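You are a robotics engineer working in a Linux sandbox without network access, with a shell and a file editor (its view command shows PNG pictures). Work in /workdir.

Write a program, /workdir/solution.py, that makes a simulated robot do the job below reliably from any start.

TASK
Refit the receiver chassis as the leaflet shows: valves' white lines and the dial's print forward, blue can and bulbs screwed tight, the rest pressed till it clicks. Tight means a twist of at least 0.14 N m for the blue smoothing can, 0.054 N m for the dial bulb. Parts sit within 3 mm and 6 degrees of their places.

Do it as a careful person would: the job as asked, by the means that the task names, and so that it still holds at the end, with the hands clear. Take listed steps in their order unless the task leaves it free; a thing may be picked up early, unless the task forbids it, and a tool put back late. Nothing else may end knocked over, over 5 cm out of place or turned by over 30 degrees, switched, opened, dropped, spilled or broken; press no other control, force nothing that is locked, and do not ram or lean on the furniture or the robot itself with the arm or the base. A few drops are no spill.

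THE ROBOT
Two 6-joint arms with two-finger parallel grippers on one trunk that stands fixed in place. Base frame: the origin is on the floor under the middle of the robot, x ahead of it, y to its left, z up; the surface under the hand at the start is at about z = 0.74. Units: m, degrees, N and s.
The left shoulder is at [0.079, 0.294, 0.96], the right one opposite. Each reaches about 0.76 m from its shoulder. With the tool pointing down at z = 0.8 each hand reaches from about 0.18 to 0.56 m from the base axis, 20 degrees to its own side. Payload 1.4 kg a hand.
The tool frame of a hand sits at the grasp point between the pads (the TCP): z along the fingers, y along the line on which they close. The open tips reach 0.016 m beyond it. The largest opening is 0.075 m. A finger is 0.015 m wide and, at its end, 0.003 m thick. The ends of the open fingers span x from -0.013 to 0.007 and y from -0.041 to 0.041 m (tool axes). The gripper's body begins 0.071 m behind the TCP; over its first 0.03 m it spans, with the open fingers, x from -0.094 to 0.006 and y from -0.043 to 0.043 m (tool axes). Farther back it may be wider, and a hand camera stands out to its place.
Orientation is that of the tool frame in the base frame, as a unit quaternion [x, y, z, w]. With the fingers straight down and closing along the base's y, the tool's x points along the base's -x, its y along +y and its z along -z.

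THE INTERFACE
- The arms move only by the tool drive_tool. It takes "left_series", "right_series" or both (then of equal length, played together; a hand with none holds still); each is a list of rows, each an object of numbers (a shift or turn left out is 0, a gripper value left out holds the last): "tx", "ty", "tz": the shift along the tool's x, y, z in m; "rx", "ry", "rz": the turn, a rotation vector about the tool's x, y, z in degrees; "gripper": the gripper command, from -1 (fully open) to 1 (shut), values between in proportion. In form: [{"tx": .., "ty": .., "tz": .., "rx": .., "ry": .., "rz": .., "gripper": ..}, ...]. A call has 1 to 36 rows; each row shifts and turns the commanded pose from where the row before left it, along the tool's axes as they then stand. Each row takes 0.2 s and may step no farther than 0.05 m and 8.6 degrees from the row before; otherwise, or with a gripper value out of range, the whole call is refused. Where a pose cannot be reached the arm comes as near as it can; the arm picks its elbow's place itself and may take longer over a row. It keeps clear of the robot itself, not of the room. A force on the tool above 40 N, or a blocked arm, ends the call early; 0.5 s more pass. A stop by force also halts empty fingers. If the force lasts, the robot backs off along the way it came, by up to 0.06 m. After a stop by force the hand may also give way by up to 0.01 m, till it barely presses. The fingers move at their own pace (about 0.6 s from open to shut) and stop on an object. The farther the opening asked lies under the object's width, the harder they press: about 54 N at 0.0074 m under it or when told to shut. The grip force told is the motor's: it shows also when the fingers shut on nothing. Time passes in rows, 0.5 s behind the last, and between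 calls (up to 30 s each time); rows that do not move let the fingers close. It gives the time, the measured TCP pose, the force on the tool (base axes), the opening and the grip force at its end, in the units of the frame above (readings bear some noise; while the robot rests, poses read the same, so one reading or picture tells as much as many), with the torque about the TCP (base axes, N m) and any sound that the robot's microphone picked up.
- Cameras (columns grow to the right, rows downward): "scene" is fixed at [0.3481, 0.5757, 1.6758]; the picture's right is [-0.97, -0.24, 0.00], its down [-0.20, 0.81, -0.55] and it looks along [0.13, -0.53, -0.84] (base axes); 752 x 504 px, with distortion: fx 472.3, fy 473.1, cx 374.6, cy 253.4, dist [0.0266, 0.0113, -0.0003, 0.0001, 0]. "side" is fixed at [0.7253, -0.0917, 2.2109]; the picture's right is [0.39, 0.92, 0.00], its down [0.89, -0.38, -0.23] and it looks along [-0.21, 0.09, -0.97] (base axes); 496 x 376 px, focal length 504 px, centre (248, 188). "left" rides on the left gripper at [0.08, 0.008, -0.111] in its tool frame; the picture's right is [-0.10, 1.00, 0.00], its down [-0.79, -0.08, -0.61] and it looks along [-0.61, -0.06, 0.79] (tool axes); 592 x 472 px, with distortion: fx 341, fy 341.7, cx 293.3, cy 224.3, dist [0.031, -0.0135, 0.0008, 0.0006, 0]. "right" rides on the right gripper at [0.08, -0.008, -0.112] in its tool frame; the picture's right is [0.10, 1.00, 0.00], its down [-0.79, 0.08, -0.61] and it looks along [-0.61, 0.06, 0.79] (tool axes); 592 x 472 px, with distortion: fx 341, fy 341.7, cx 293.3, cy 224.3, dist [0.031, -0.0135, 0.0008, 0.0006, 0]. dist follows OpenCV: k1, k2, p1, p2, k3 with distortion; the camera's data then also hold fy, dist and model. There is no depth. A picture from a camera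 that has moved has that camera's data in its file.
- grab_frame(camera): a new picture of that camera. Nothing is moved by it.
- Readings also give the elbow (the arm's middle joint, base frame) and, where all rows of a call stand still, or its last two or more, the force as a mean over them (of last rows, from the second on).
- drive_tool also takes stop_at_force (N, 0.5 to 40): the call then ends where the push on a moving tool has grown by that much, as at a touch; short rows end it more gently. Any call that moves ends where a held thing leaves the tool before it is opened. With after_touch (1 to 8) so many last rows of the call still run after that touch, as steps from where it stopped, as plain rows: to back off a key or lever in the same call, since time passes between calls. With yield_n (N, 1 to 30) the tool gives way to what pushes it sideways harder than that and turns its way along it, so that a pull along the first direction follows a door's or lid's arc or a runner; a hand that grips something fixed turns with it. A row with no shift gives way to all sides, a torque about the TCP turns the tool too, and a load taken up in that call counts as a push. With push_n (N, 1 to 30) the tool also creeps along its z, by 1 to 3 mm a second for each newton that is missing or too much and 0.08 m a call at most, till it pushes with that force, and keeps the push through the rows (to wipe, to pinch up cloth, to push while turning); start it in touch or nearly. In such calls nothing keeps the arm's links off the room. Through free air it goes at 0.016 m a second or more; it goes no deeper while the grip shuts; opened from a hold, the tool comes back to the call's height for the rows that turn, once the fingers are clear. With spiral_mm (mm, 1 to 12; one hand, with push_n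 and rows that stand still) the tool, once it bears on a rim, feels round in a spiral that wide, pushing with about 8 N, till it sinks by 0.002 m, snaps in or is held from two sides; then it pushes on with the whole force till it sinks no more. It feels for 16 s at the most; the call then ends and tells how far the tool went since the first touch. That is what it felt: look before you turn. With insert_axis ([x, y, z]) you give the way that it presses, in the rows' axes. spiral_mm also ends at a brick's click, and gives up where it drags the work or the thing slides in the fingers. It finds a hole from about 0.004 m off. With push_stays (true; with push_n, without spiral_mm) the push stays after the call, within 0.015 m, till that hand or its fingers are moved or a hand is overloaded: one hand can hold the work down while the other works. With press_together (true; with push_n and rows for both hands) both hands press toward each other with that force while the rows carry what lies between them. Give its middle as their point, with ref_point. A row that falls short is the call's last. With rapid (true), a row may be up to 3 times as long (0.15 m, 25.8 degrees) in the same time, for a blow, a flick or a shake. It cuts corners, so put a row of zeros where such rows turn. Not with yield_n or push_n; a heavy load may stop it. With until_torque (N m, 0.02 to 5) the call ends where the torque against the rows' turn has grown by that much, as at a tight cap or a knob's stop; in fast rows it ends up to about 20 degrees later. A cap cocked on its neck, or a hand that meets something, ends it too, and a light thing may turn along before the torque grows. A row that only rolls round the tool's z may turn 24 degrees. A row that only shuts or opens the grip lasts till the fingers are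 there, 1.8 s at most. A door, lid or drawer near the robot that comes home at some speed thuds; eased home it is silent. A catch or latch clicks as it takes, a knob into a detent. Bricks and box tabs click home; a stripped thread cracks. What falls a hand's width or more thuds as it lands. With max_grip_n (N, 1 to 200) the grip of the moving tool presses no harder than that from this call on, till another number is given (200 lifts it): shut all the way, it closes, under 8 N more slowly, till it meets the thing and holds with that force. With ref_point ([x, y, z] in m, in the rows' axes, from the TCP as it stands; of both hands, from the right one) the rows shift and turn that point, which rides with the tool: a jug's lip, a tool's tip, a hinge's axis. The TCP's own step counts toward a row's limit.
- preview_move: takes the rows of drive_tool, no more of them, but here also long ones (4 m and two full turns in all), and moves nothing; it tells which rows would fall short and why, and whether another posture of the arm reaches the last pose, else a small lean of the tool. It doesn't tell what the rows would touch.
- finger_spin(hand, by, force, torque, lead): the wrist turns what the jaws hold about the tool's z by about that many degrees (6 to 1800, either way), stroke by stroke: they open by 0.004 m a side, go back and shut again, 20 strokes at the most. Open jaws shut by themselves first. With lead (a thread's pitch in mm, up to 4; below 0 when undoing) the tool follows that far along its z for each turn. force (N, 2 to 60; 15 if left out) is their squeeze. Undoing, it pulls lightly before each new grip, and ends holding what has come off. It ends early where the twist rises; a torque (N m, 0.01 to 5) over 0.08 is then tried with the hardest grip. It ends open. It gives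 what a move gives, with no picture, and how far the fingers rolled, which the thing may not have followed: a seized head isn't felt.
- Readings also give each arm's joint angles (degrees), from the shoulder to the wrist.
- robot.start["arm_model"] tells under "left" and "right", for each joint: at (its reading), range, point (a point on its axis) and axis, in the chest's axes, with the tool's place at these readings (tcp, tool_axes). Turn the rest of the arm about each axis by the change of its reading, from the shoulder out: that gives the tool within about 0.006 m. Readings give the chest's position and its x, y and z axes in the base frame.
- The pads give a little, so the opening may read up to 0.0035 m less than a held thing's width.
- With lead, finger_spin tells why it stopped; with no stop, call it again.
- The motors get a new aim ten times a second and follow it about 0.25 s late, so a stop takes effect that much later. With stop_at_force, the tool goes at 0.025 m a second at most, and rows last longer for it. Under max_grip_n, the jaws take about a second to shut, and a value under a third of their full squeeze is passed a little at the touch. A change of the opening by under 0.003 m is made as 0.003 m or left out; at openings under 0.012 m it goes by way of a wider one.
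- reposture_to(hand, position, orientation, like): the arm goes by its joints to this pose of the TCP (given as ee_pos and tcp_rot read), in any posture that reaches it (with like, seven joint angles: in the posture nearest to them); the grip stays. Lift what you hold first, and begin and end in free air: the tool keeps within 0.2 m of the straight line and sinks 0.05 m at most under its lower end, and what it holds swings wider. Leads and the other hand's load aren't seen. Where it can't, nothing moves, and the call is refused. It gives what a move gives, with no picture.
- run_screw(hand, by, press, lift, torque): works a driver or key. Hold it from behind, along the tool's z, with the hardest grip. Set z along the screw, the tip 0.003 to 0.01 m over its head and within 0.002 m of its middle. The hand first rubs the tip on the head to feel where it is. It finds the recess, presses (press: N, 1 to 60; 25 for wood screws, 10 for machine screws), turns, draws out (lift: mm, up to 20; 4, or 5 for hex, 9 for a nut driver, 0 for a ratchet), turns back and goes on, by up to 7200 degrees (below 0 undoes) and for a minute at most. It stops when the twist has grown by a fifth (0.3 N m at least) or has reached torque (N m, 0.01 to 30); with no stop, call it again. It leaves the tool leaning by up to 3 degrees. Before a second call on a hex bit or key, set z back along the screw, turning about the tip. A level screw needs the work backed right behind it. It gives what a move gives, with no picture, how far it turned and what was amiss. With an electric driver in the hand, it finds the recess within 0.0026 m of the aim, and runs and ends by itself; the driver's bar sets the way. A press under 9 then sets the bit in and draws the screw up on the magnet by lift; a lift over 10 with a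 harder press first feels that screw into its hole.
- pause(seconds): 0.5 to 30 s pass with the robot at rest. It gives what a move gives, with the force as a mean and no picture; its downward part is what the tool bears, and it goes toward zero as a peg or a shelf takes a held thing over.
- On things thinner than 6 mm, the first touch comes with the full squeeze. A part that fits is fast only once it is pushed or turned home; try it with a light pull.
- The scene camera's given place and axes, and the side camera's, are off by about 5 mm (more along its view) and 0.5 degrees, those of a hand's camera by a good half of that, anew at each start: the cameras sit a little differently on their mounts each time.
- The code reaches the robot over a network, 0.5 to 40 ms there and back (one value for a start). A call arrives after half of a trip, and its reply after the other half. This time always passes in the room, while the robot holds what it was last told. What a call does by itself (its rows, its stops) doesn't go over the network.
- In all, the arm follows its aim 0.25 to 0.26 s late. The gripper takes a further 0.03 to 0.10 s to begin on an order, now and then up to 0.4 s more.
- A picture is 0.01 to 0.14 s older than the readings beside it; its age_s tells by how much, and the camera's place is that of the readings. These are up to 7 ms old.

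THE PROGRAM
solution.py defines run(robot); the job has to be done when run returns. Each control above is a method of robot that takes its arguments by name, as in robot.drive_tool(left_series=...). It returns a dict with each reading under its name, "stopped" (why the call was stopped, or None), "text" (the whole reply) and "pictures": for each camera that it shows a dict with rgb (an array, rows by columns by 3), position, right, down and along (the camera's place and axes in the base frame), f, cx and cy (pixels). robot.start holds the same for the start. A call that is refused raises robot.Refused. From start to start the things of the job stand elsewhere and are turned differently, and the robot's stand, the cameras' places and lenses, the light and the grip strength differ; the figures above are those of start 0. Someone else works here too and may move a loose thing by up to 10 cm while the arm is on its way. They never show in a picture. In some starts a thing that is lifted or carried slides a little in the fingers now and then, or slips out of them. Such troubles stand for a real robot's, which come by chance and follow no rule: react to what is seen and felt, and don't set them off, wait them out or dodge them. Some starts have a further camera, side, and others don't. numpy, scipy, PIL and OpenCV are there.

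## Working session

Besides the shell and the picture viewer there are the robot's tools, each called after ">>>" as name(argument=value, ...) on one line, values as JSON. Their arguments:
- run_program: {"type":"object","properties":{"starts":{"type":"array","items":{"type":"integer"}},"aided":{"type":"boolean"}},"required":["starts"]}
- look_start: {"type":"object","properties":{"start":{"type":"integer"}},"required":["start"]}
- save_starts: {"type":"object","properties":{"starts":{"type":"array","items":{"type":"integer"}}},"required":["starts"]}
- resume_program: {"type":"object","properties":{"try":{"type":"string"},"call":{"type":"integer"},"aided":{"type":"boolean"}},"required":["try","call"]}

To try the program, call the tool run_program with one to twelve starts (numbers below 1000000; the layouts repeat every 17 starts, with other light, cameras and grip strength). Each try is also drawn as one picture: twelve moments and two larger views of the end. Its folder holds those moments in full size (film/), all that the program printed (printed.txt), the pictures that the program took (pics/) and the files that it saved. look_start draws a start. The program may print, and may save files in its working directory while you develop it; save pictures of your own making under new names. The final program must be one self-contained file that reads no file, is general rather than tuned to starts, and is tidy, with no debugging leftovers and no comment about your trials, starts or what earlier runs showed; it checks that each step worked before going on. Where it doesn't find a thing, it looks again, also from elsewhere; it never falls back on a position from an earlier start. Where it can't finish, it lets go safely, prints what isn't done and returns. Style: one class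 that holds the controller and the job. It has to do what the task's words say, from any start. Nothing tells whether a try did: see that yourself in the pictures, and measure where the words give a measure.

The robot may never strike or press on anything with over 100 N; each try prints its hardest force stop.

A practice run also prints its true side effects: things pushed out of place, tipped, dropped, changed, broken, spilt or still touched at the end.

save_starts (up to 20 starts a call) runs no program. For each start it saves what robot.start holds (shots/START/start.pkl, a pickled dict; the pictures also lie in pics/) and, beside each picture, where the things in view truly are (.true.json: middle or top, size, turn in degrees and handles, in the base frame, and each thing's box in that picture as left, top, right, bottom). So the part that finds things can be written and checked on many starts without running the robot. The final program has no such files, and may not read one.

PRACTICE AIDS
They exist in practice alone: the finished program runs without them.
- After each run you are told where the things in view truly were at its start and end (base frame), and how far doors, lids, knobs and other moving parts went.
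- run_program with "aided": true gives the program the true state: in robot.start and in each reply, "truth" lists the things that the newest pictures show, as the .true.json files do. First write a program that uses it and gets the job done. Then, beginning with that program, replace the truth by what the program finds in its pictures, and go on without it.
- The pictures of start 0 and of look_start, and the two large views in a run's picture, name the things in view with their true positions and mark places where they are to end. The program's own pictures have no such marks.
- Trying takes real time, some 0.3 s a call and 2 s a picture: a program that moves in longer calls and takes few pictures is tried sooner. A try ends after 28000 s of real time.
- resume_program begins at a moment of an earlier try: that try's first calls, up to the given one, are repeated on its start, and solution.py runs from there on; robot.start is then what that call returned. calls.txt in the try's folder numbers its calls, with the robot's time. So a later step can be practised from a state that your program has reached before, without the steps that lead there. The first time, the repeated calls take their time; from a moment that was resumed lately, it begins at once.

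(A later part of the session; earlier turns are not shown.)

```bash
cd /workdir && ls && wc -l src/*.py *.py && cat build.sh && cat src/a_geom.py
```

```text
__pycache__
ba0.py
ba1.py
build.sh
camposes.pkl
core.py
dev.py
fr.npy
lg.sh
lib0.py
mont.py
off0.py
params.pkl
pics
pmodel.py
runs
shots
solution.py
src
start0
t1.py
t2.py
t3.py
t4.py
t5.py
t6.py
t7.py
tab.py
v
x1.py
x2.py
zo.py
zoom.py
   446 src/a_geom.py
   141 src/b_models.py
    28 src/c0_head.py
   152 src/c_track.py
   147 src/d_move.py
    45 src/e_plan.py
    78 src/f_work.py
    31 ba0.py
    60 ba1.py
  1037 core.py
    95 dev.py
   121 lib0.py
    17 mont.py
    46 off0.py
    50 pmodel.py
  1171 solution.py
    20 t1.py
    14 t2.py
    22 t3.py
    44 t4.py
    12 t5.py
    26 t6.py
     8 t7.py
     9 tab.py
    21 x1.py
    18 x2.py
    18 zo.py
    19 zoom.py
  3896 total
#!/bin/bash
# build.sh [extra files appended]
cd /workdir; cat src/a_geom.py src/b_models.py src/c0_head.py src/c_track.py src/d_move.py $(ls src/[e-z]_*.py 2>/dev/null) > core.py; cat core.py "$@" > solution.py; python -m py_compile solution.py
import itertools
from functools import partial
from types import SimpleNamespace as Data

import cv2
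import numpy as np
from scipy.spatial import ConvexHull
from scipy.spatial.transform import Rotation

MM = 0.001
DEG = np.pi / 180
UP = np.array([0.0, 0.0, 1.0])
HANDS = ("left", "right")


# ---------------------------------------------------------------- rigid frames

def rot(vector):
    return cv2.Rodrigues(np.asarray(vector, float))[0]


def rotvec(matrix):
    return Rotation.from_matrix(matrix).as_rotvec()


def frame(rotation=None, origin=(0, 0, 0)):
    out = np.eye(4)
    if rotation is not None:
        out[:3, :3] = rotation
    out[:3, 3] = origin
    return out


def level(origin, yaw=0.0):
    """An upright frame, turned by yaw degrees."""
    return frame(rot(UP * yaw * DEG), origin)


def inv(pose):
    return frame(pose[:3, :3].T, -pose[:3, :3].T @ pose[:3, 3])


def carry(pose, points):
    return np.asarray(points) @ pose[:3, :3].T + pose[:3, 3]


def nudge(six):
    """The frame of a shift and a rotation vector."""
    return frame(rot(six[3:]), six[:3])


def as_six(pose):
    return np.r_[pose[:3, 3], rotvec(pose[:3, :3])]


def adjoint(pose):
    """Turns a small nudge of this frame into the same motion in the room's axes."""
    turn = pose[:3, :3]
    return np.block([[turn, np.cross(pose[:3, 3], turn.T).T], [0 * turn, turn]])


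def shifted(pose, by):
    return frame(pose[:3, :3], pose[:3, 3] + by)


def apart(first, second):
    """How far two frames are from each other: millimetres and degrees."""
    six = as_six(inv(first) @ second)
    return length(six[:3]) / MM, length(six[3:]) / DEG


def yaw_of(pose):
    return np.arctan2(pose[1, 0], pose[0, 0]) / DEG


def tilt_of(pose):
    return np.arccos(np.clip(pose[2, 2], -1, 1)) / DEG


def wrap(degrees):
    return (degrees + 180) % 360 - 180


def length(vectors):
    return np.linalg.norm(vectors, axis=-1)


def unit(vectors):
    return vectors / (length(vectors)[..., None] + 1e-12)


# ---------------------------------------------------------------- solids
# A shape is a list of solids. Each solid carries points along its edges, one
# row each: place, tangent, the two faces' normals, crease flag, edge length.

def edge_rows(points, tangents, first, second, crease, step):
    columns = [np.broadcast_to(c, points.shape) for c in (points, tangents, first, second)]
    return np.hstack(columns + [np.tile([float(crease), step], (len(points), 1))])


def lathe(colour, profile, at=(0, 0, 0), trust=1.0):
    """An upright turned solid. The profile (mm) runs (radius, height) from the
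    bottom up the outside; a third entry changes the colour from there on."""
    at = np.array(at) * MM
    rz = np.array([p[:2] for p in profile], float) * MM
    colours = []
    for point in profile[:-1]:
        colour = point[2] if len(point) > 2 else colour
        colours.append(colour)
    run = np.diff(rz, axis=0)
    normal = unit(run[:, ::-1] * [1, -1])
    rows = []
    for i, (radius, height) in enumerate(rz):
        if radius < 0.5 * MM:
            continue
        a, b = max(i - 1, 0), min(i, len(run) - 1)
        count = int(2 * np.pi * radius / MM) + 4
        angle = np.arange(count) * 2 * np.pi / count
        out = np.c_[np.cos(angle), np.sin(angle), 0 * angle]
        crease = a == b or normal[a] @ normal[b] < 0.55 or colours[a] != colours[b]
        rows.append(edge_rows(at + out * radius + UP * height, np.cross(UP, out),
                              out * normal[a, 0] + UP * normal[a, 1],
                              out * normal[b, 0] + UP * normal[b, 1],
                              crease, 2 * np.pi * radius / count))
    middle = (rz[:, 1].min() + rz[:, 1].max()) / 2
    return Data(planes=None, at=at, rz=rz[:-1], run=run, normal=normal, trust=trust,
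                colours=np.array(colours, float), edges=np.vstack(rows),
                centre=at + UP * middle, reach=length(rz - [0, middle]).max())


def hull(colour, corners, trust=1.0):
    """The convex solid over the corners (mm)."""
    corners = np.array(list(corners), float) * MM
    mesh = ConvexHull(corners)
    rows = []
    for a, neighbours in enumerate(mesh.neighbors):
        for k, b in enumerate(neighbours):
            first, second = mesh.equations[a, :3], mesh.equations[b, :3]
            if b < a or first @ second > 0.99999:
                continue
            p, q = corners[np.sort(np.delete(mesh.simplices[a], k))]
            count = int(length(q - p) / MM) + 1
            points = p + np.outer((np.arange(count) + 0.5) / count, q - p)
            rows.append(edge_rows(points, unit(q - p), first, second, first @ second < 0.55,
                                  length(q - p) / count))
    centre = (corners.min(0) + corners.max(0)) / 2
    return Data(planes=np.unique(mesh.equations.round(8), axis=0), trust=trust,
                colours=np.array([colour], float), edges=np.vstack(rows),
                centre=centre, reach=length(corners - centre).max())


def block(colour, xs, ys, zs, at=(0, 0, 0), trust=1.0):
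    return hull(colour, np.array(list(itertools.product(xs, ys, zs))) + at, trust)


def hit_solid(solid, eye, rays):
    """Where unit rays meet a solid: distance, surface normal and colour."""
    if solid.planes is not None:
        normals = solid.planes[:, :3]
        slope = rays @ normals.T
        t = -(normals @ eye + solid.planes[:, 3]) / np.where(slope == 0, 1e-12, slope)
        entry = np.where(slope < 0, t, -np.inf)
        near, far = entry.max(1), np.where(slope >= 0, t, np.inf).min(1)
        return (np.where((near < far) & (near > 0), near, np.inf), normals[entry.argmax(1)],
                np.repeat(solid.colours, len(rays), 0))
    o = eye - solid.at
    nr, nz = solid.normal.T
    dx, dy, dz = rays.T[:, :, None]
    rest = (solid.normal * solid.rz).sum(1) - nz * o[2]
    a = nr ** 2 * (dx ** 2 + dy ** 2) - (nz * dz) ** 2 + 1e-15
    b = nr ** 2 * (o[0] * dx + o[1] * dy) + rest * nz * dz
    root = np.sqrt(np.maximum(b * b - a * (nr ** 2 * (o[0] ** 2 + o[1] ** 2) - rest ** 2), 0))
    t = np.stack([(-b - root) / a, (-b + root) / a])
    r = np.hypot(o[0] + t * dx, o[1] + t * dy) - solid.rz[:, 0]
    z = o[2] + t * dz - solid.rz[:, 1]
    along = (r * solid.run[:, 0] + z * solid.run[:, 1]) / (solid.run ** 2).sum(1)
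    on = (np.abs(r * nr + z * nz) < 1e-6) & (along >= 0) & (along <= 1) & (t > 0)
    t = np.where(on, t, np.inf).min(0)
    face, t = t.argmin(1), t.min(1)
    out = unit((o + np.minimum(t, 9)[:, None] * rays) * [1, 1, 0])
    return t, out * nr[face, None] + UP * nz[face, None], solid.colours[face]


def cast(scene, rays):
    """Trace unit rays through a scene {name: (shape, pose in the camera)}: for
    each the distance, the shaded colour and the number of the thing met."""
    depth, owner = np.full(len(rays), np.inf), np.full(len(rays), -1)
    colour = np.tile(np.array(BACKDROP, float), (len(rays), 1))
    for number, (shape, pose) in enumerate(scene.values()):
        eye, local = inv(pose)[:3, 3], rays @ pose[:3, :3]
        for solid in shape:
            to = solid.centre - eye
            near = np.flatnonzero(np.maximum(local @ to, 0) ** 2 > to @ to - solid.reach ** 2)
            if len(near):
                t, normal, paint = hit_solid(solid, eye, local[near])
                front = t < depth[near]
                near = near[front]
                depth[near], owner[near] = t[front], number
                colour[near] = paint[front] * (0.72 + 0.28 * normal[front, 2:])
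    return depth, colour, owner


def contour(solid, eye):
    """The creases and silhouette of a solid that face the eye: place, tangent, length."""
    rows = solid.edges
    view = eye - rows[:, :3]
    first, second = (view * rows[:, 6:9]).sum(1) > 0, (view * rows[:, 9:12]).sum(1) > 0
    found = [rows[(first != second) | (first & (rows[:, 12] > 0))][:, [0, 1, 2, 3, 4, 5, 13]]]
    if solid.planes is None:
        o = eye - solid.at
        for (r, z), (dr, dz) in zip(solid.rz, solid.run):
            cosine = (r + dr / dz * (o[2] - z)) / np.hypot(o[0], o[1]) if dz > 1e-5 else 2
            if abs(cosine) < 1:
                count = int(np.hypot(dr, dz) / MM) + 1
                along = (np.arange(count)[:, None] + 0.5) / count
                for angle in np.arctan2(o[1], o[0]) + np.arccos(cosine) * np.array([-1, 1]):
                    out = np.array([np.cos(angle), np.sin(angle), 0])
                    run = out * dr + UP * dz
                    found.append(np.c_[solid.at + out * r + UP * z + along * run,
                                       np.tile(np.r_[unit(run), length(run) / count], (count, 1))])
    return np.vstack(found)


# ---------------------------------------------------------------- pictures

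def make_view(picture, camera):
    """A picture with its lens, its given place and its colour gradients."""
    u, _, v = np.linalg.svd(np.array([picture["right"], picture["down"], picture["along"]]).T)
    return softened(Data(image=np.asarray(picture["rgb"], np.float32), camera=camera + " camera",
                         pose=frame(u @ v, picture["position"]),
                         focal=np.float32([picture["f"], picture.get("fy", picture["f"])]),
                         centre=np.float32([picture["cx"], picture["cy"]]),
                         dist=np.float32(picture.get("dist", np.zeros(5)))), 0.7)


def softened(view, blur):
    image = cv2.GaussianBlur(view.image, (0, 0), blur)
    slope = [cv2.Sobel(image, cv2.CV_32F, *order, scale=0.125) for order in ((1, 0), (0, 1))]
    size = np.sqrt((slope[0] ** 2 + slope[1] ** 2).sum(2))
    return Data(**{**vars(view), "image": image, "slope": slope, "size": size,
                   "grain": 1.0 + 1.5 * float(np.percentile(size[::3, ::3], 35))})


def project(view, points):
    depth = np.maximum(points[..., 2], 1e-3)
    x, y = np.clip(points[..., 0] / depth, -1.5, 1.5), np.clip(points[..., 1] / depth, -1.5, 1.5)
    k1, k2, p1, p2 = view.dist[:4]
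    r = x * x + y * y
    k = 1 + k1 * r + k2 * r * r
    bent = [x * k + 2 * p1 * x * y + p2 * (r + 2 * x * x), y * k + p1 * (r + 2 * y * y) + 2 * p2 * x * y]
    return np.stack(bent, -1) * view.focal + view.centre


def lens_slope(view, points):
    """How pixels move with their points: (point, 2, 3)."""
    here = project(view, points)
    return np.stack([project(view, points + step) - here for step in np.eye(3) * 1e-5], -1) / 1e-5


def rays_of(view, pixels):
    flat = ((np.asarray(pixels, float) - view.centre) / view.focal).reshape(-1, 1, 2)
    flat = cv2.undistortPoints(flat, np.eye(3), view.dist).reshape(-1, 2)
    return unit(np.c_[flat, np.ones(len(flat))])


def in_picture(view, pixels, margin=3):
    return ((pixels > margin) & (pixels < np.array(view.size.shape[::-1]) - 1 - margin)).all(-1)


def sample(image, pixels):
    return cv2.remap(image, pixels.astype(np.float32), None, cv2.INTER_LINEAR)


def expected_edges(view, scene, name, spacing):
    """The edge points of one thing that the camera should see, about spacing
    pixels apart, with their normals and the change of colour across them."""
    shape, pose = scene[name]
    eye = inv(pose)[:3, 3]
    rows = [contour(solid, eye) for solid in shape]
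    solid = np.repeat(np.arange(len(shape)), [len(r) for r in rows])
    trust, rows = np.array([s.trust for s in shape])[solid], np.vstack(rows)
    points = carry(pose, rows[:, :3])
    pixels = project(view, points)
    run = project(view, carry(pose, rows[:, :3] + rows[:, 3:6] * rows[:, 6:])) - pixels
    walked = np.cumsum(length(run) * trust * (in_picture(view, pixels) & (points[:, 2] > 0.02)))
    keep = np.flatnonzero(np.diff(walked // spacing, prepend=0))
    if not len(keep):
        return None
    pixels, normals = pixels[keep], unit(run[keep, ::-1] * [1, -1])
    sides = rays_of(view, np.r_[pixels - 0.8 * normals, pixels + 0.8 * normals])
    depth, colour, owner = (np.array(np.split(a, 2)) for a in cast(scene, sides))
    away = length(points[keep])
    step = colour[1] - colour[0]
    seen = ((depth.min(0) > 0.985 * away - 0.003) & (owner == list(scene).index(name)).any(0)
            & (length(step) > 12))
    if not seen.any():
        return None
    return Data(points=rows[keep[seen], :3], pixels=pixels[seen], normals=normals[seen],
                step=unit(step[seen]), weight=np.minimum(length(step[seen]) / 70, 1),
                open=(owner < 0).any(0)[seen], solid=solid[keep[seen]])


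def edge_response(view, edges, pixels, strict=False):
    """How strongly the picture changes as expected at pixels (edge, trial, 2):
    the plain gradient, and its share of all change there (at most 1)."""
    across = sum(sample(view.slope[k], pixels) * edges.normals[:, None, k, None] for k in (0, 1))
    plain = (across * edges.step[:, None]).sum(2)
    if not strict:
        plain = np.where(edges.open[:, None], length(across), plain)
    return plain, plain / (sample(view.size, pixels) + view.grain)


def match_edges(view, edges, pixels, reach):
    """Seek each edge along its normal: the offset in pixels and how sure it is."""
    offsets = np.arange(-reach - 0.5, reach + 0.6, 0.5)
    plain, share = edge_response(view, edges, pixels[:, None] + offsets[:, None] * edges.normals[:, None])
    before, here, after = plain[:, :-2], plain[:, 1:-1], plain[:, 2:]
    sure = np.where((here >= before) & (here > after) & (share[:, 1:-1] > 0.3), share[:, 1:-1], 0)
    best = (sure * np.exp(-0.5 * (offsets[1:-1] / reach) ** 2)).argmax(1)
    row = np.arange(len(best))
    low, high = plain[row, np.maximum(best - 1, 0)], plain[row, np.minimum(best + 3, len(offsets) - 1)]
    fine = np.clip(0.5 * (high - low) / np.maximum(2 * here[row, best] - low - high, 1e-6), -0.5, 0.5)
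    return offsets[best + 1] + fine, sure[row, best]


# ---------------------------------------------------------------- arms

# An arm's errors: six joint offsets, four sags (per N m), and the misalignment of its foot.
ARM_ERRORS = np.r_[np.zeros(6), np.array([0.04, 0.12, 0.3, 1.2]) * DEG, np.zeros(6)]
ARM_SPREAD = np.r_[np.array([0.7, 0.7, 1, 1.5, 1.8, 2, 0.05, 0.1, 0.3, 0.7]) * DEG, [2.5 * MM] * 3, [0.7 * DEG] * 3]
PLAY = np.array([1.5, 1.5, 1.5, 0.3, 0.3, 0.3])
STIFFNESS = np.array([80, 80, 80, 10, 10, 10]) * DEG
WIGGLE = np.array([0.6, 0.9, -0.9, 1.2, 1.2, 1.2])


def make_arm(model, chest):
    real = [0, 1, 3, 4, 5, 6]
    u, _, v = np.linalg.svd(np.array(model["tool_axes"]).T)
    return Data(real=real, at=np.array(model["at"])[real], range=np.array(model["range"])[real],
                points=carry(chest, np.array(model["point"])[real]),
                axes=unit(np.array(model["axis"])[real]) @ chest[:3, :3].T,
                tool=chest @ frame(u @ v, model["tcp"]))


def chain(arm, joints):
    """The tool's pose, and each joint's axis and a point on it."""
    pose, axes, points = np.eye(4), [], []
    for axis, point, angle in zip(arm.axes, arm.points, (joints - arm.at) * DEG):
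        axes.append(pose[:3, :3] @ axis)
        points.append(carry(pose, point))
        turn = rot(axis * angle)
        pose = pose @ frame(turn, point - turn @ point)
    return pose @ arm.tool, np.array(axes), np.array(points)


def joint_terms(arm, joints):
    """Each joint's error is a fixed offset plus a sag under the weight beyond it."""
    tool, axes, points = chain(arm, joints)
    places = np.vstack([points[1:], carry(tool, (-0.044, 0, -0.09))])
    weights = 9.81 * np.triu(np.tile([0, 1.2, 0.9, 0.4, 0.4, 0.6], (6, 1)))
    lever = weights @ places - weights.sum(1)[:, None] * points
    load = lever[:, 0] * axes[:, 1] - lever[:, 1] * axes[:, 0]
    return np.hstack([np.eye(6), np.diag(load)[:, 1:5]])


def solve_arm(arm, pose):
    """The joint angles for a tool pose, and the degrees to spare (below 0: out of reach)."""
    wrist = carry(pose, (-0.044, 0, -0.1663))
    out = wrist - arm.points[0]
    swing = np.arctan2(out[1], out[0])
    local = rot(-swing * UP) @ pose[:3, :3]
    lean, pitch = np.arcsin(np.clip(local[1, 2], -1, 1)), np.arctan2(local[0, 2], local[2, 2]) % (2 * np.pi)
    roll = yaw_of((rot((0, pitch, 0)) @ rot((-lean, 0, 0))).T @ local)
    far = np.hypot(out[0], out[1]) - 0.02 - 0.074 * np.sin(pitch)
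    high = wrist[2] - arm.points[1, 2] - 0.074 * np.cos(pitch)
    upper, fore = length(np.diff(arm.points[1:4], axis=0))
    cosine = (far ** 2 + high ** 2 - upper ** 2 - fore ** 2) / (2 * upper * fore)
    bend = np.arccos(np.clip(cosine, -1, 1))
    shoulder = (np.arctan2(far, high) - np.arctan2(fore * np.sin(bend), upper + fore * np.cos(bend))) / DEG
    elbow, side = bend / DEG + 13.76, -np.sign(arm.axes[0, 2])
    joints = np.array([-side * swing / DEG, shoulder, elbow, pitch / DEG - shoulder - elbow,
                       90 + side * lean / DEG, -side * roll])
    stretch = (upper + fore - np.hypot(far, high)) / MM
    return joints, min((joints - arm.range[:, 0]).min(), (arm.range[:, 1] - joints).min(), stretch / 2)


def bent(arm, aim, by):
    """The pose that results when the joints are turned on from this one."""
    joints = solve_arm(arm, aim)[0]
    return chain(arm, joints + by)[0] @ inv(chain(arm, joints)[0]) @ aim


def shaken(arm, aims):
    """These poses with a wiggle of the joints that fades at the end: it lets their friction go."""
    sizes = [0.4] * (len(aims) - 1) + [1, 0.8, 0.6, 0.45, 0.3, 0.15, 0]
    return [bent(arm, aims[min(k, len(aims) - 1)], WIGGLE * size * (-1) ** (len(aims) - 1 - k))
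            for k, size in enumerate(sizes)]


def loaded(arm, aim, force, point, torque=(0, 0, 0)):
    """The aim that makes the soft joints, held at a pose, bear on a point with this force and torque."""
    _, axes, points = chain(arm, solve_arm(arm, aim)[0])
    return bent(arm, aim, (np.cross(axes, point - points) @ force + axes @ torque) / STIFFNESS)


def leaning(yaw, lean):
    """The tool's orientation with level jaws, leaning from straight down toward the heading yaw."""
    return rot(yaw * DEG * UP) @ rot((0, -lean * DEG, 0)) @ np.diag([-1.0, 1.0, -1.0])


def reading(reply, hand):
    return frame(Rotation.from_quat(reply[hand + "_tcp_rot"]).as_matrix(), reply[hand + "_ee_pos"])


def fingers_of(hand):
    return [hand + " first finger", hand + " second finger"]


def straight(start, end, step, turn=7):
    """Poses on the straight way, at most step metres and turn degrees apart."""
    shift, spin = end[:3, 3] - start[:3, 3], rotvec(end[:3, :3] @ start[:3, :3].T)
    count = int(max(length(shift) / step, length(spin) / DEG / turn)) + 1
    return [frame(rot(spin * u) @ start[:3, :3], start[:3, 3] + shift * u)
            for u in np.arange(1, count + 1) / count]


def swung(arm, start, end, step, turn=7):
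    """Poses on the way that turns all joints evenly."""
    first, last = solve_arm(arm, start)[0], solve_arm(arm, end)[0]
    way = [start] + [chain(arm, joints)[0] for joints in np.linspace(first, last, 120)[1:-1]] + [end]
    poses = [start]
    for here, beyond in zip(way, way[1:]):
        six = as_six(inv(poses[-1]) @ beyond)
        if length(six[:3]) > step or length(six[3:]) > turn * DEG:
            poses += straight(poses[-1], here, step, turn)
    return poses[1:] + straight(poses[-1], end, step, turn)


def raised(arm, pose, height):
    """The pose lifted to a height, leaning out or in as far as the reach there demands."""
    lifted = shifted(pose, UP * (height - pose[2, 3]))
    axis = unit(np.cross(pose[:3, 3] - arm.points[0], UP))
    tried = [frame(rot(axis * lean * DEG) @ pose[:3, :3], lifted[:3, 3])
             for lean in sorted(range(-45, 46, 3), key=abs)]
    slack = np.array([solve_arm(arm, pose)[1] for pose in tried])
    return tried[np.minimum(slack, 3).argmax()]
```

```bash
cd /workdir && cat src/b_models.py src/c0_head.py src/c_track.py
```

```text
# ---------------------------------------------------------------- what the things look like
# Sizes in mm. Every thing has its origin under its middle, x to its back, y to the left.

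STEEL, BROWN, IVORY, ZINC = (150, 148, 138), (50, 26, 18), (215, 208, 188), (95, 88, 78)
BRASS, BLACK, MAT, WOOD = (165, 118, 25), (32, 31, 29), (65, 95, 68), (175, 132, 88)
COPPER, BLUE, GREEN, CREAM = (170, 70, 25), (35, 58, 135), (25, 95, 55), (225, 200, 150)
TIN, RED, GOLD, GREY = (175, 172, 160), (185, 28, 22), (170, 128, 32), (118, 116, 114)
GRIPPER, BACKDROP = (45, 43, 40), (175, 155, 125)

TABLE_Z = 0.74
DECK, BACK_ROW, MIDDLE_ROW, FRONT_ROW = 42, 58.7, -9.3, -71.3


def valve(colour, height):
    return [lathe(BROWN, [(0, 0), (12.9, 0), (12.9, 17.8, colour), (14.9, 25.8), (15.25, height / 2 + 6),
                          (13.7, height - 19.7), (10.1, height - 10.8), (3.2, height - 6.2, BRASS),
                          (3.2, height - 0.4), (0, height - 0.4)])]


GLASS_VALVE = [lathe(BROWN, [(0, 0), (12.9, 0), (12.9, 17.8), (0, 17.8)]),
               lathe((130, 120, 105), [(12.9, 17.8), (14.9, 25.8), (15.25, 52), (13.7, 79), (10, 88), (0, 92)], trust=0)]
SCREEN = [lathe(TIN, [(20.1, 0), (20.1, 62), (17.4, 62, (100, 98, 90)), (17.4, 0)])]
COIL_CAN = [lathe(COPPER, [(0, 0), (9.3, 0), (9.3, 10), (16.7, 10), (16.7, 64), (14.7, 66), (0, 66)])]
BLUE_CAN = [lathe(BLUE, [(0, 0), (7.8, 0), (7.8, 11), (15.8, 11), (15.8, 68.5), (14.3, 70), (13, 70, IVORY), (0, 70)])]
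DRUM = [lathe(BRASS, [(0, 0), (6, 0), (6, 11.7, CREAM), (25, 11.7), (25, 24), (0, 24)])]
PLUG = [lathe(GREEN, [(0, 0), (7.3, 0), (7.3, 9), (10.7, 9), (10.7, 24), (9.7, 25), (0, 25)])]
BULB = [lathe(BRASS, [(0, 0), (4.7, 0), (4.7, 14.6, IVORY), (6.7, 19.6), (7.5, 23.1), (7, 26.6), (5.5, 30.1), (0, 31)])]
DIAL = [block((22, 20, 16), (-2, 2), (-74.8, 74.8), (0, 56))]
TRAY = [block(WOOD, (-92, 92), (-60, 60), (0, 15))]
STAND = [block(WOOD, (-19.8, 19.8), (-50, 50), (0, 17.7))]
TABLE = [block(MAT, (250, 950), (-520, 520), (-10, 0), trust=0)]


def part(shape, hand, seat, rim, width, grips, pad=4, keyed=False, twist=0.0, turns=np.arange(-180, 180, 7.5)):
    return Data(**locals())


# The leaflet's steps, in their order. seat: where the part's foot ends on the chassis; rim: the
# height at which it enters; width and grips: across the jaws, and the heights to hold it at;
# pad: how far beyond the TCP it is held; twist: the torque that counts as tight.
PARTS = {
    "gold valve": part(valve(GOLD, 82), "left", (BACK_ROW, -2, 42.3), 54, 30.5, (44,), keyed=True),
    "red valve": part(valve(RED, 82), "left", (BACK_ROW, 128, 42.3), 54, 30.5, (44,), keyed=True),
    "first screen": part(SCREEN, "left", (BACK_ROW, -2, 42), 126, 40, (46,)),
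    "second screen": part(SCREEN, "left", (BACK_ROW, 128, 42), 126, 40, (46,)),
    "first coil can": part(COIL_CAN, "right", (BACK_ROW, 63, 42), 52, 33.5, (52,)),
    "second coil can": part(COIL_CAN, "right", (BACK_ROW, -67.1, 42), 52, 33.5, (52,)),
    "black valve": part(valve(BLACK, 86), "left", (MIDDLE_ROW, -66, 42.3), 54, 30.5, (46,), keyed=True),
    "glass valve": part(GLASS_VALVE, "left", (MIDDLE_ROW, -2, 42.3), 54, 30.5, (50,), keyed=True),
    "grey valve": part(valve(GREY, 74), "left", (MIDDLE_ROW, 62, 42.3), 54, 30.5, (40,), keyed=True),
    "blue can": part(BLUE_CAN, "right", (MIDDLE_ROW, -130, 42), 53, 31.6, (56,), twist=0.14),
    "tuning drum": part(DRUM, "left", (MIDDLE_ROW, 128, 71), 82, 50, (20,), pad=9),
    "voltage plug": part(PLUG, "right", (FRONT_ROW, -142, 42), 51, 21.4, (19,), pad=10),
    "first bulb": part(BULB, "right", (FRONT_ROW, 102, 56), 66.5, 15, (23,), pad=10, twist=0.054),
    "second bulb": part(BULB, "right", (FRONT_ROW, -102, 56), 66.5, 15, (23,), pad=10, twist=0.054),
    "dial glass": part(DIAL, "right", (-73.3, 0, 42), 66, 4, (44,), keyed=True, turns=(-90, 90)),
}


def chassis_shape():
    def ring(colour, name, outer, inner, top, floor=()):
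        return lathe(colour, [(outer, DECK), (outer, top), (inner + 1.3, top), (inner, top - 1.3), (inner, DECK + 0.2), *floor],
                     PARTS[name].seat[:2] + (0,))

    tuner = (MIDDLE_ROW, 128, 0)
    shape = [block(STEEL, (-94, 94), (-161.5, 161.5), (4.2, DECK), trust=0.5),
             block((125, 112, 95), (-22, 22), (-22, 22), (69.3, 70.8), tuner),
             block((80, 75, 65), (-22, 22), (-22, 22), (DECK, 43.5), tuner, trust=0.3),
             lathe((70, 65, 60), [(17, DECK), (17, 69.3)], tuner, trust=0),
             lathe(BRASS, [(2.9, 70.8), (2.9, 81.1), (1.9, 82.1), (0, 82.1)], tuner),
             block(BLACK, (33.9, 87.4), (-157.9, -104.3), (47.9, 73.7)),
             block(BLACK, (38, 83.4), (-154, -108.3), (73.7, 88), trust=0),
             ring(ZINC, "blue can", 14.9, 8.2, 52.9), ring(BROWN, "voltage plug", 12.8, 7.7, 51)]
    shape += [ring(BROWN, name, 16.9, 13.5, 53.8, [(0, DECK + 0.2)]) for name in PARTS if "valve" in name]
    shape += [ring(IVORY, name, 17, 9.8, 51.7) for name in PARTS if "coil" in name]
    for side in (1, -1):
        shape.append(lathe(BROWN, [(6.7, DECK), (6.7, 55.8, BRASS), (7.5, 55.8), (7.5, 66.6),
                                   (4.7, 66.6, BROWN), (4.7, 55.8), (0, 55.8)], (FRONT_ROW, side * 102, 0)))
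        shape += [block(BLACK, (face * 2.8, face * 5.4), (side * 62.1, side * 79.5), (DECK, 65.9), (-73.3, 0, 0))
                  for face in (1, -1)]
    return shape


def finger_shape(side):
    tip = [(3.7, 0.2, 15.7), (-7.1, 0.2, 17.2), (3.7, 2.6, 15.7), (-7.1, 2.6, 17.2)]
    knuckle = [(3.7, 0.2, -11), (3.7, 7.4, -11), (-19.3, 0.2, 4.2), (-19.3, 4.2, 4.2)]
    root = [(3.7, 24.3, -51.6), (-54.9, 0.2, -51.6), (-54.9, 20, -51.6), (3.7, 0.2, -51.6)]
    return [hull(GRIPPER, np.array(tip + knuckle) * [1, side, 1]),
            hull(GRIPPER, np.array(knuckle + root) * [1, side, 1]),
            block(GRIPPER, (-70, 4), (0, side * 25), (-70, -50), trust=0)]


CHASSIS = chassis_shape()
PALM = [block(GRIPPER, (-94, 7), (-50, 50), (-110, -59), trust=0)]
FINGERS = {side: finger_shape(side) for side in (1, -1)}


def outline_points(shape, every):
    return np.vstack([solid.edges[::every, :3] for solid in shape])


FINGER_POINTS = np.vstack([outline_points(FINGERS[1][:1], 5), outline_points(FINGERS[1][1:], 10)])
BODY_POINTS = np.vstack([
    outline_points(PALM + [block(GRIPPER, (-78, -10), (-34, 34), (-200, -110))], 14),
    outline_points([block(GRIPPER, (-10, 85), (-10, 10), (-127, -117))], 9),
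    carry(frame(rot((0, -38 * DEG, 0)), np.array([88, 0, -121]) * MM),
          outline_points([block(GRIPPER, (-13, 13), (-21, 21), (-13, 13))], 5))])


def hand_points(gap):
    """Points on the hand and its camera, for keeping clear of things."""
    finger = FINGER_POINTS + [0, gap / 2, 0]
    return np.vstack([finger, finger * [1, -1, 1], BODY_POINTS])


def distance_to(solid, points):
    if solid.planes is not None:
        beyond = points @ solid.planes[:, :3].T + solid.planes[:, 3]
    else:
        ends = np.vstack([solid.rz, solid.rz + solid.run])
        x, y, z = (points - solid.at).T
        beyond = np.c_[np.hypot(x, y) - ends[:, 0].max(), z - ends[:, 1].max(), ends[:, 1].min() - z]
    return length(np.maximum(beyond, 0)) + np.minimum(beyond.max(1), 0)


def clearance(obstacles, points, enough=0.05):
    """The least distance from the points to the obstacles (shape, inverse pose)."""
    for shape, back in obstacles:
        local = carry(back, points)
        for solid in shape:
            near = local[length(local - solid.centre) < solid.reach + max(enough, 0)]
            if len(near):
                enough = min(enough, distance_to(solid, near).min())
    return enough


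def hold_on(spec, lean, turn, height):
    """The tool's pose against a part that it holds at this height (mm)."""
    return frame(leaning(turn, lean), UP * height * MM) @ level((4 * MM, 0, -spec.pad * MM))


class Trouble(Exception):
    """A step did not work out."""


class ChassisRefit:
    """Sees the bench, drives both arms and fits the parts in the leaflet's order."""

    def __init__(self, robot):
        self.robot = robot
        self.nodes, self.arms, self.cov = {}, {}, np.zeros((0, 0))
        self.done = []
        start = robot.start
        chest = frame(np.array(start["chest axes"]).T, start["chest position"])
        self.add("table", None, level((0, 0, TABLE_Z)), TABLE)
        for hand in HANDS:
            arm = self.arms[hand] = make_arm(start["arm_model"][hand], chest)
            arm.slot, arm.errors = self.new_slot(len(ARM_SPREAD)), ARM_ERRORS.copy()
            self.cov[arm.slot, arm.slot] = np.diag(ARM_SPREAD ** 2)
            arm.aim = arm.read = reading(start, hand)
            arm.mount = inv(arm.read) @ make_view(start["pictures"][hand], hand).pose
            arm.holds, arm.droop, arm.doubt, arm.astray = None, np.zeros(6), 1.0, False
            self.add(hand + " flange", hand, np.eye(4), spread=(1.2, 1.2, 1.2, 0.2, 0.2, 0.2))
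            self.add(hand + " hand", hand + " flange", np.eye(4), PALM, PLAY)
            self.add(hand + " camera", hand + " hand", arm.mount, spread=(2.5, 2.5, 3, 0.3, 0.3, 0.3))
        self.take(start)

    # ------------------------------------------------------------ belief
    # Things, hands and cameras form a tree of frames. One Kalman filter holds
    # the error of every frame against its parent and the arms' joint errors.

    def add(self, name, parent, local, shape=(), spread=(0,) * 6):
        """Enter a frame, or enter it anew, with a spread in mm and degrees."""
        if name in self.nodes:
            slot = self.nodes[name].slot
            self.cov[slot] = self.cov[:, slot] = 0
        else:
            slot = self.new_slot(6)
        self.nodes[name] = Data(parent=parent, local=local, shape=shape, slot=slot)
        self.loosen(name, spread)

    def new_slot(self, size):
        self.cov = np.pad(self.cov, (0, size))
        return slice(len(self.cov) - size, len(self.cov))

    def loosen(self, name, spread):
        slot = self.nodes[name].slot
        self.cov[slot, slot] += np.diag((np.array(spread) * np.repeat([MM, DEG], 3)) ** 2)

    def pose(self, name, change=None):
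        """Where a frame is in the room, optionally under a change of the belief."""
        if name is None:
            return np.eye(4)
        if name in HANDS:
            arm = self.arms[name]
            return self.true_tool(name, arm.read, arm.joints, 0 if change is None else change[arm.slot])
        node = self.nodes[name]
        pose = self.pose(node.parent, change) @ node.local
        return pose if change is None else pose @ nudge(change[node.slot])

    def twist(self, name):
        """How a frame moves in the room for each entry of the belief."""
        out = np.zeros((6, len(self.cov)))
        if name in HANDS:
            arm = self.arms[name]
            _, axes, points = chain(arm, arm.joints)
            by_joints = np.hstack([np.cross(points, axes), axes]).T @ joint_terms(arm, arm.joints)
            out[:, arm.slot] = np.hstack([by_joints, adjoint(level(arm.points[0]))])
        elif name is not None:
            out = self.twist(self.nodes[name].parent)
            out[:, self.nodes[name].slot] = adjoint(self.pose(name))
        return out

    def true_tool(self, hand, read, joints, change=0):
        """Where the tool truly is when the motors read this pose."""
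        arm = self.arms[hand]
        errors, foot = arm.errors + change, level(arm.points[0])
        bent = chain(arm, joints + joint_terms(arm, joints) @ errors[:10] / DEG)[0]
        return foot @ nudge(errors[10:]) @ inv(foot) @ bent @ inv(chain(arm, joints)[0]) @ read

    def adopt(self, fit):
        for node in self.nodes.values():
            node.local = node.local @ nudge(fit.change[node.slot])
        for arm in self.arms.values():
            arm.errors = arm.errors + fit.change[arm.slot]
        self.cov = (fit.cov + fit.cov.T) / 2

    # ------------------------------------------------------------ fitting shapes to pictures

    def scene_for(self, view, change=None):
        camera = inv(self.pose(view.camera, change))
        return {name: (node.shape, camera @ self.pose(name, change))
                for name, node in self.nodes.items() if len(node.shape)}

    def edges_of(self, view, names, change=None, spacing=4):
        scene = self.scene_for(view, change)
        found = {name: expected_edges(view, scene, name, spacing) for name in names}
        found = {name: edges for name, edges in found.items() if edges}
        if sum(len(edges.points) for edges in found.values()) < 10:
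            return None
        keys = vars(next(iter(found.values())))
        edges = Data(**{key: np.concatenate([vars(e)[key] for e in found.values()]) for key in keys})
        edges.thing = np.repeat(np.arange(len(found)), [len(e.points) for e in found.values()])
        edges.names = list(found)
        edges.twists = [self.twist(name) - self.twist(view.camera) for name in found]
        return edges

    def placed(self, view, edges, change):
        """The edge points in the camera, and how they move there with the belief."""
        camera = inv(self.pose(view.camera, change))
        points = np.zeros_like(edges.points)
        moves = np.zeros(points.shape + (len(self.cov),))
        for k, (name, twist) in enumerate(zip(edges.names, edges.twists)):
            own = edges.thing == k
            room = carry(self.pose(name, change), edges.points[own])
            lever = np.cross(np.eye(3)[:, None], room).transpose(1, 2, 0)
            points[own], moves[own] = carry(camera, room), camera[:3, :3] @ (twist[:3] + lever @ twist[3:])
        return points, moves

    def guesses(self, view, edges, count):
        """Try a grid over what the belief leaves open; the best separate changes."""
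        points, moves = self.placed(view, edges, None)
        values, vectors = np.linalg.eigh(self.cov)
        root = vectors * np.sqrt(np.maximum(values, 0))
        flow = (lens_slope(view, points) @ moves @ root).reshape(-1, len(root))
        power, modes = np.linalg.eigh(flow.T @ flow / len(points))
        size, modes = np.sqrt(np.maximum(power[::-1][:4], 1e-9)), root @ modes[:, ::-1][:, :4]
        step = 2.0
        while np.prod(2 * (3.2 * size // step) + 1) > 40000:
            step *= 1.1
        axes = [np.arange(-(3.2 * s // step), 3.2 * s // step + 1) * step for s in size]
        grid = np.stack(np.meshgrid(*axes), -1).reshape(-1, 4)
        grid = grid[length(grid / size) < 4]
        pick = np.unique(np.linspace(0, len(points) - 1, 160).astype(int))
        few = Data(normals=edges.normals[pick].astype(np.float32), step=edges.step[pick].astype(np.float32))
        soft = softened(view, step / 2.5) if step > 2.5 else view
        shifts = (moves[pick] @ modes / size).transpose(0, 2, 1)
        score = []
        for part in np.array_split(grid, len(grid) // 2000 + 1):
            pixels = project(view, (points[pick, None] + part @ shifts).astype(np.float32))
            score.append(edges.weight[pick] @ edge_response(soft, few, pixels, strict=True)[1])
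        score = np.concatenate(score) / edges.weight[pick].sum() - 0.003 * length(grid / size) ** 2
        best, floor = [], score.max() - 0.4 * abs(score.max())
        while len(best) < count and score.max() >= floor:
            top = grid[score.argmax()]
            best.append(modes @ (top / size))
            score[length(grid - top) < 2.6 * step] = -9
        return best

    def refine(self, view, edges, change, reaches):
        """Pull the edges onto the picture's, weighing that against the belief."""
        for reach in reaches:
            points, moves = self.placed(view, edges, change)
            offset, sure = match_edges(view, edges, project(view, points), reach)
            rows = (edges.normals[:, None] @ lens_slope(view, points) @ moves)[:, 0]
            wanted, left = offset + rows @ change, offset
            for scale in (0.6 * reach, 0.4 * reach, 0.25 * reach):
                weight = sure * edges.weight / (1 + (left / scale) ** 2) ** 2
                weight = weight / (0.5 + weight.sum() / 120)
                known = rows.T * weight
                cov = np.linalg.solve(np.eye(len(self.cov)) + self.cov @ known @ rows, self.cov)
                change = cov @ known @ wanted
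                left = wanted - rows @ change
        agree = sure * np.exp(-0.5 * left ** 2) * edges.weight
        each = {name: agree[edges.thing == k].sum() / edges.weight[edges.thing == k].sum()
                for k, name in enumerate(edges.names)}
        return Data(change=change, cov=cov, score=agree.sum() / edges.weight.sum(), each=each,
                    count=edges.weight.sum())

    def fit(self, view, names, tries=4, spacing=4):
        """The best fit of the named things to the picture; None if out of sight."""
        edges = self.edges_of(view, names, spacing=spacing)
        if edges is None:
            return None
        fits = [self.refine(view, edges, guess, (5, 3, 3)) for guess in self.guesses(view, edges, tries)]
        best = max(fits, key=lambda fit: fit.score)
        edges = self.edges_of(view, names, best.change, spacing * 0.75)
        return self.refine(view, edges, best.change, (4, 3, 2.5)) if edges else None
```

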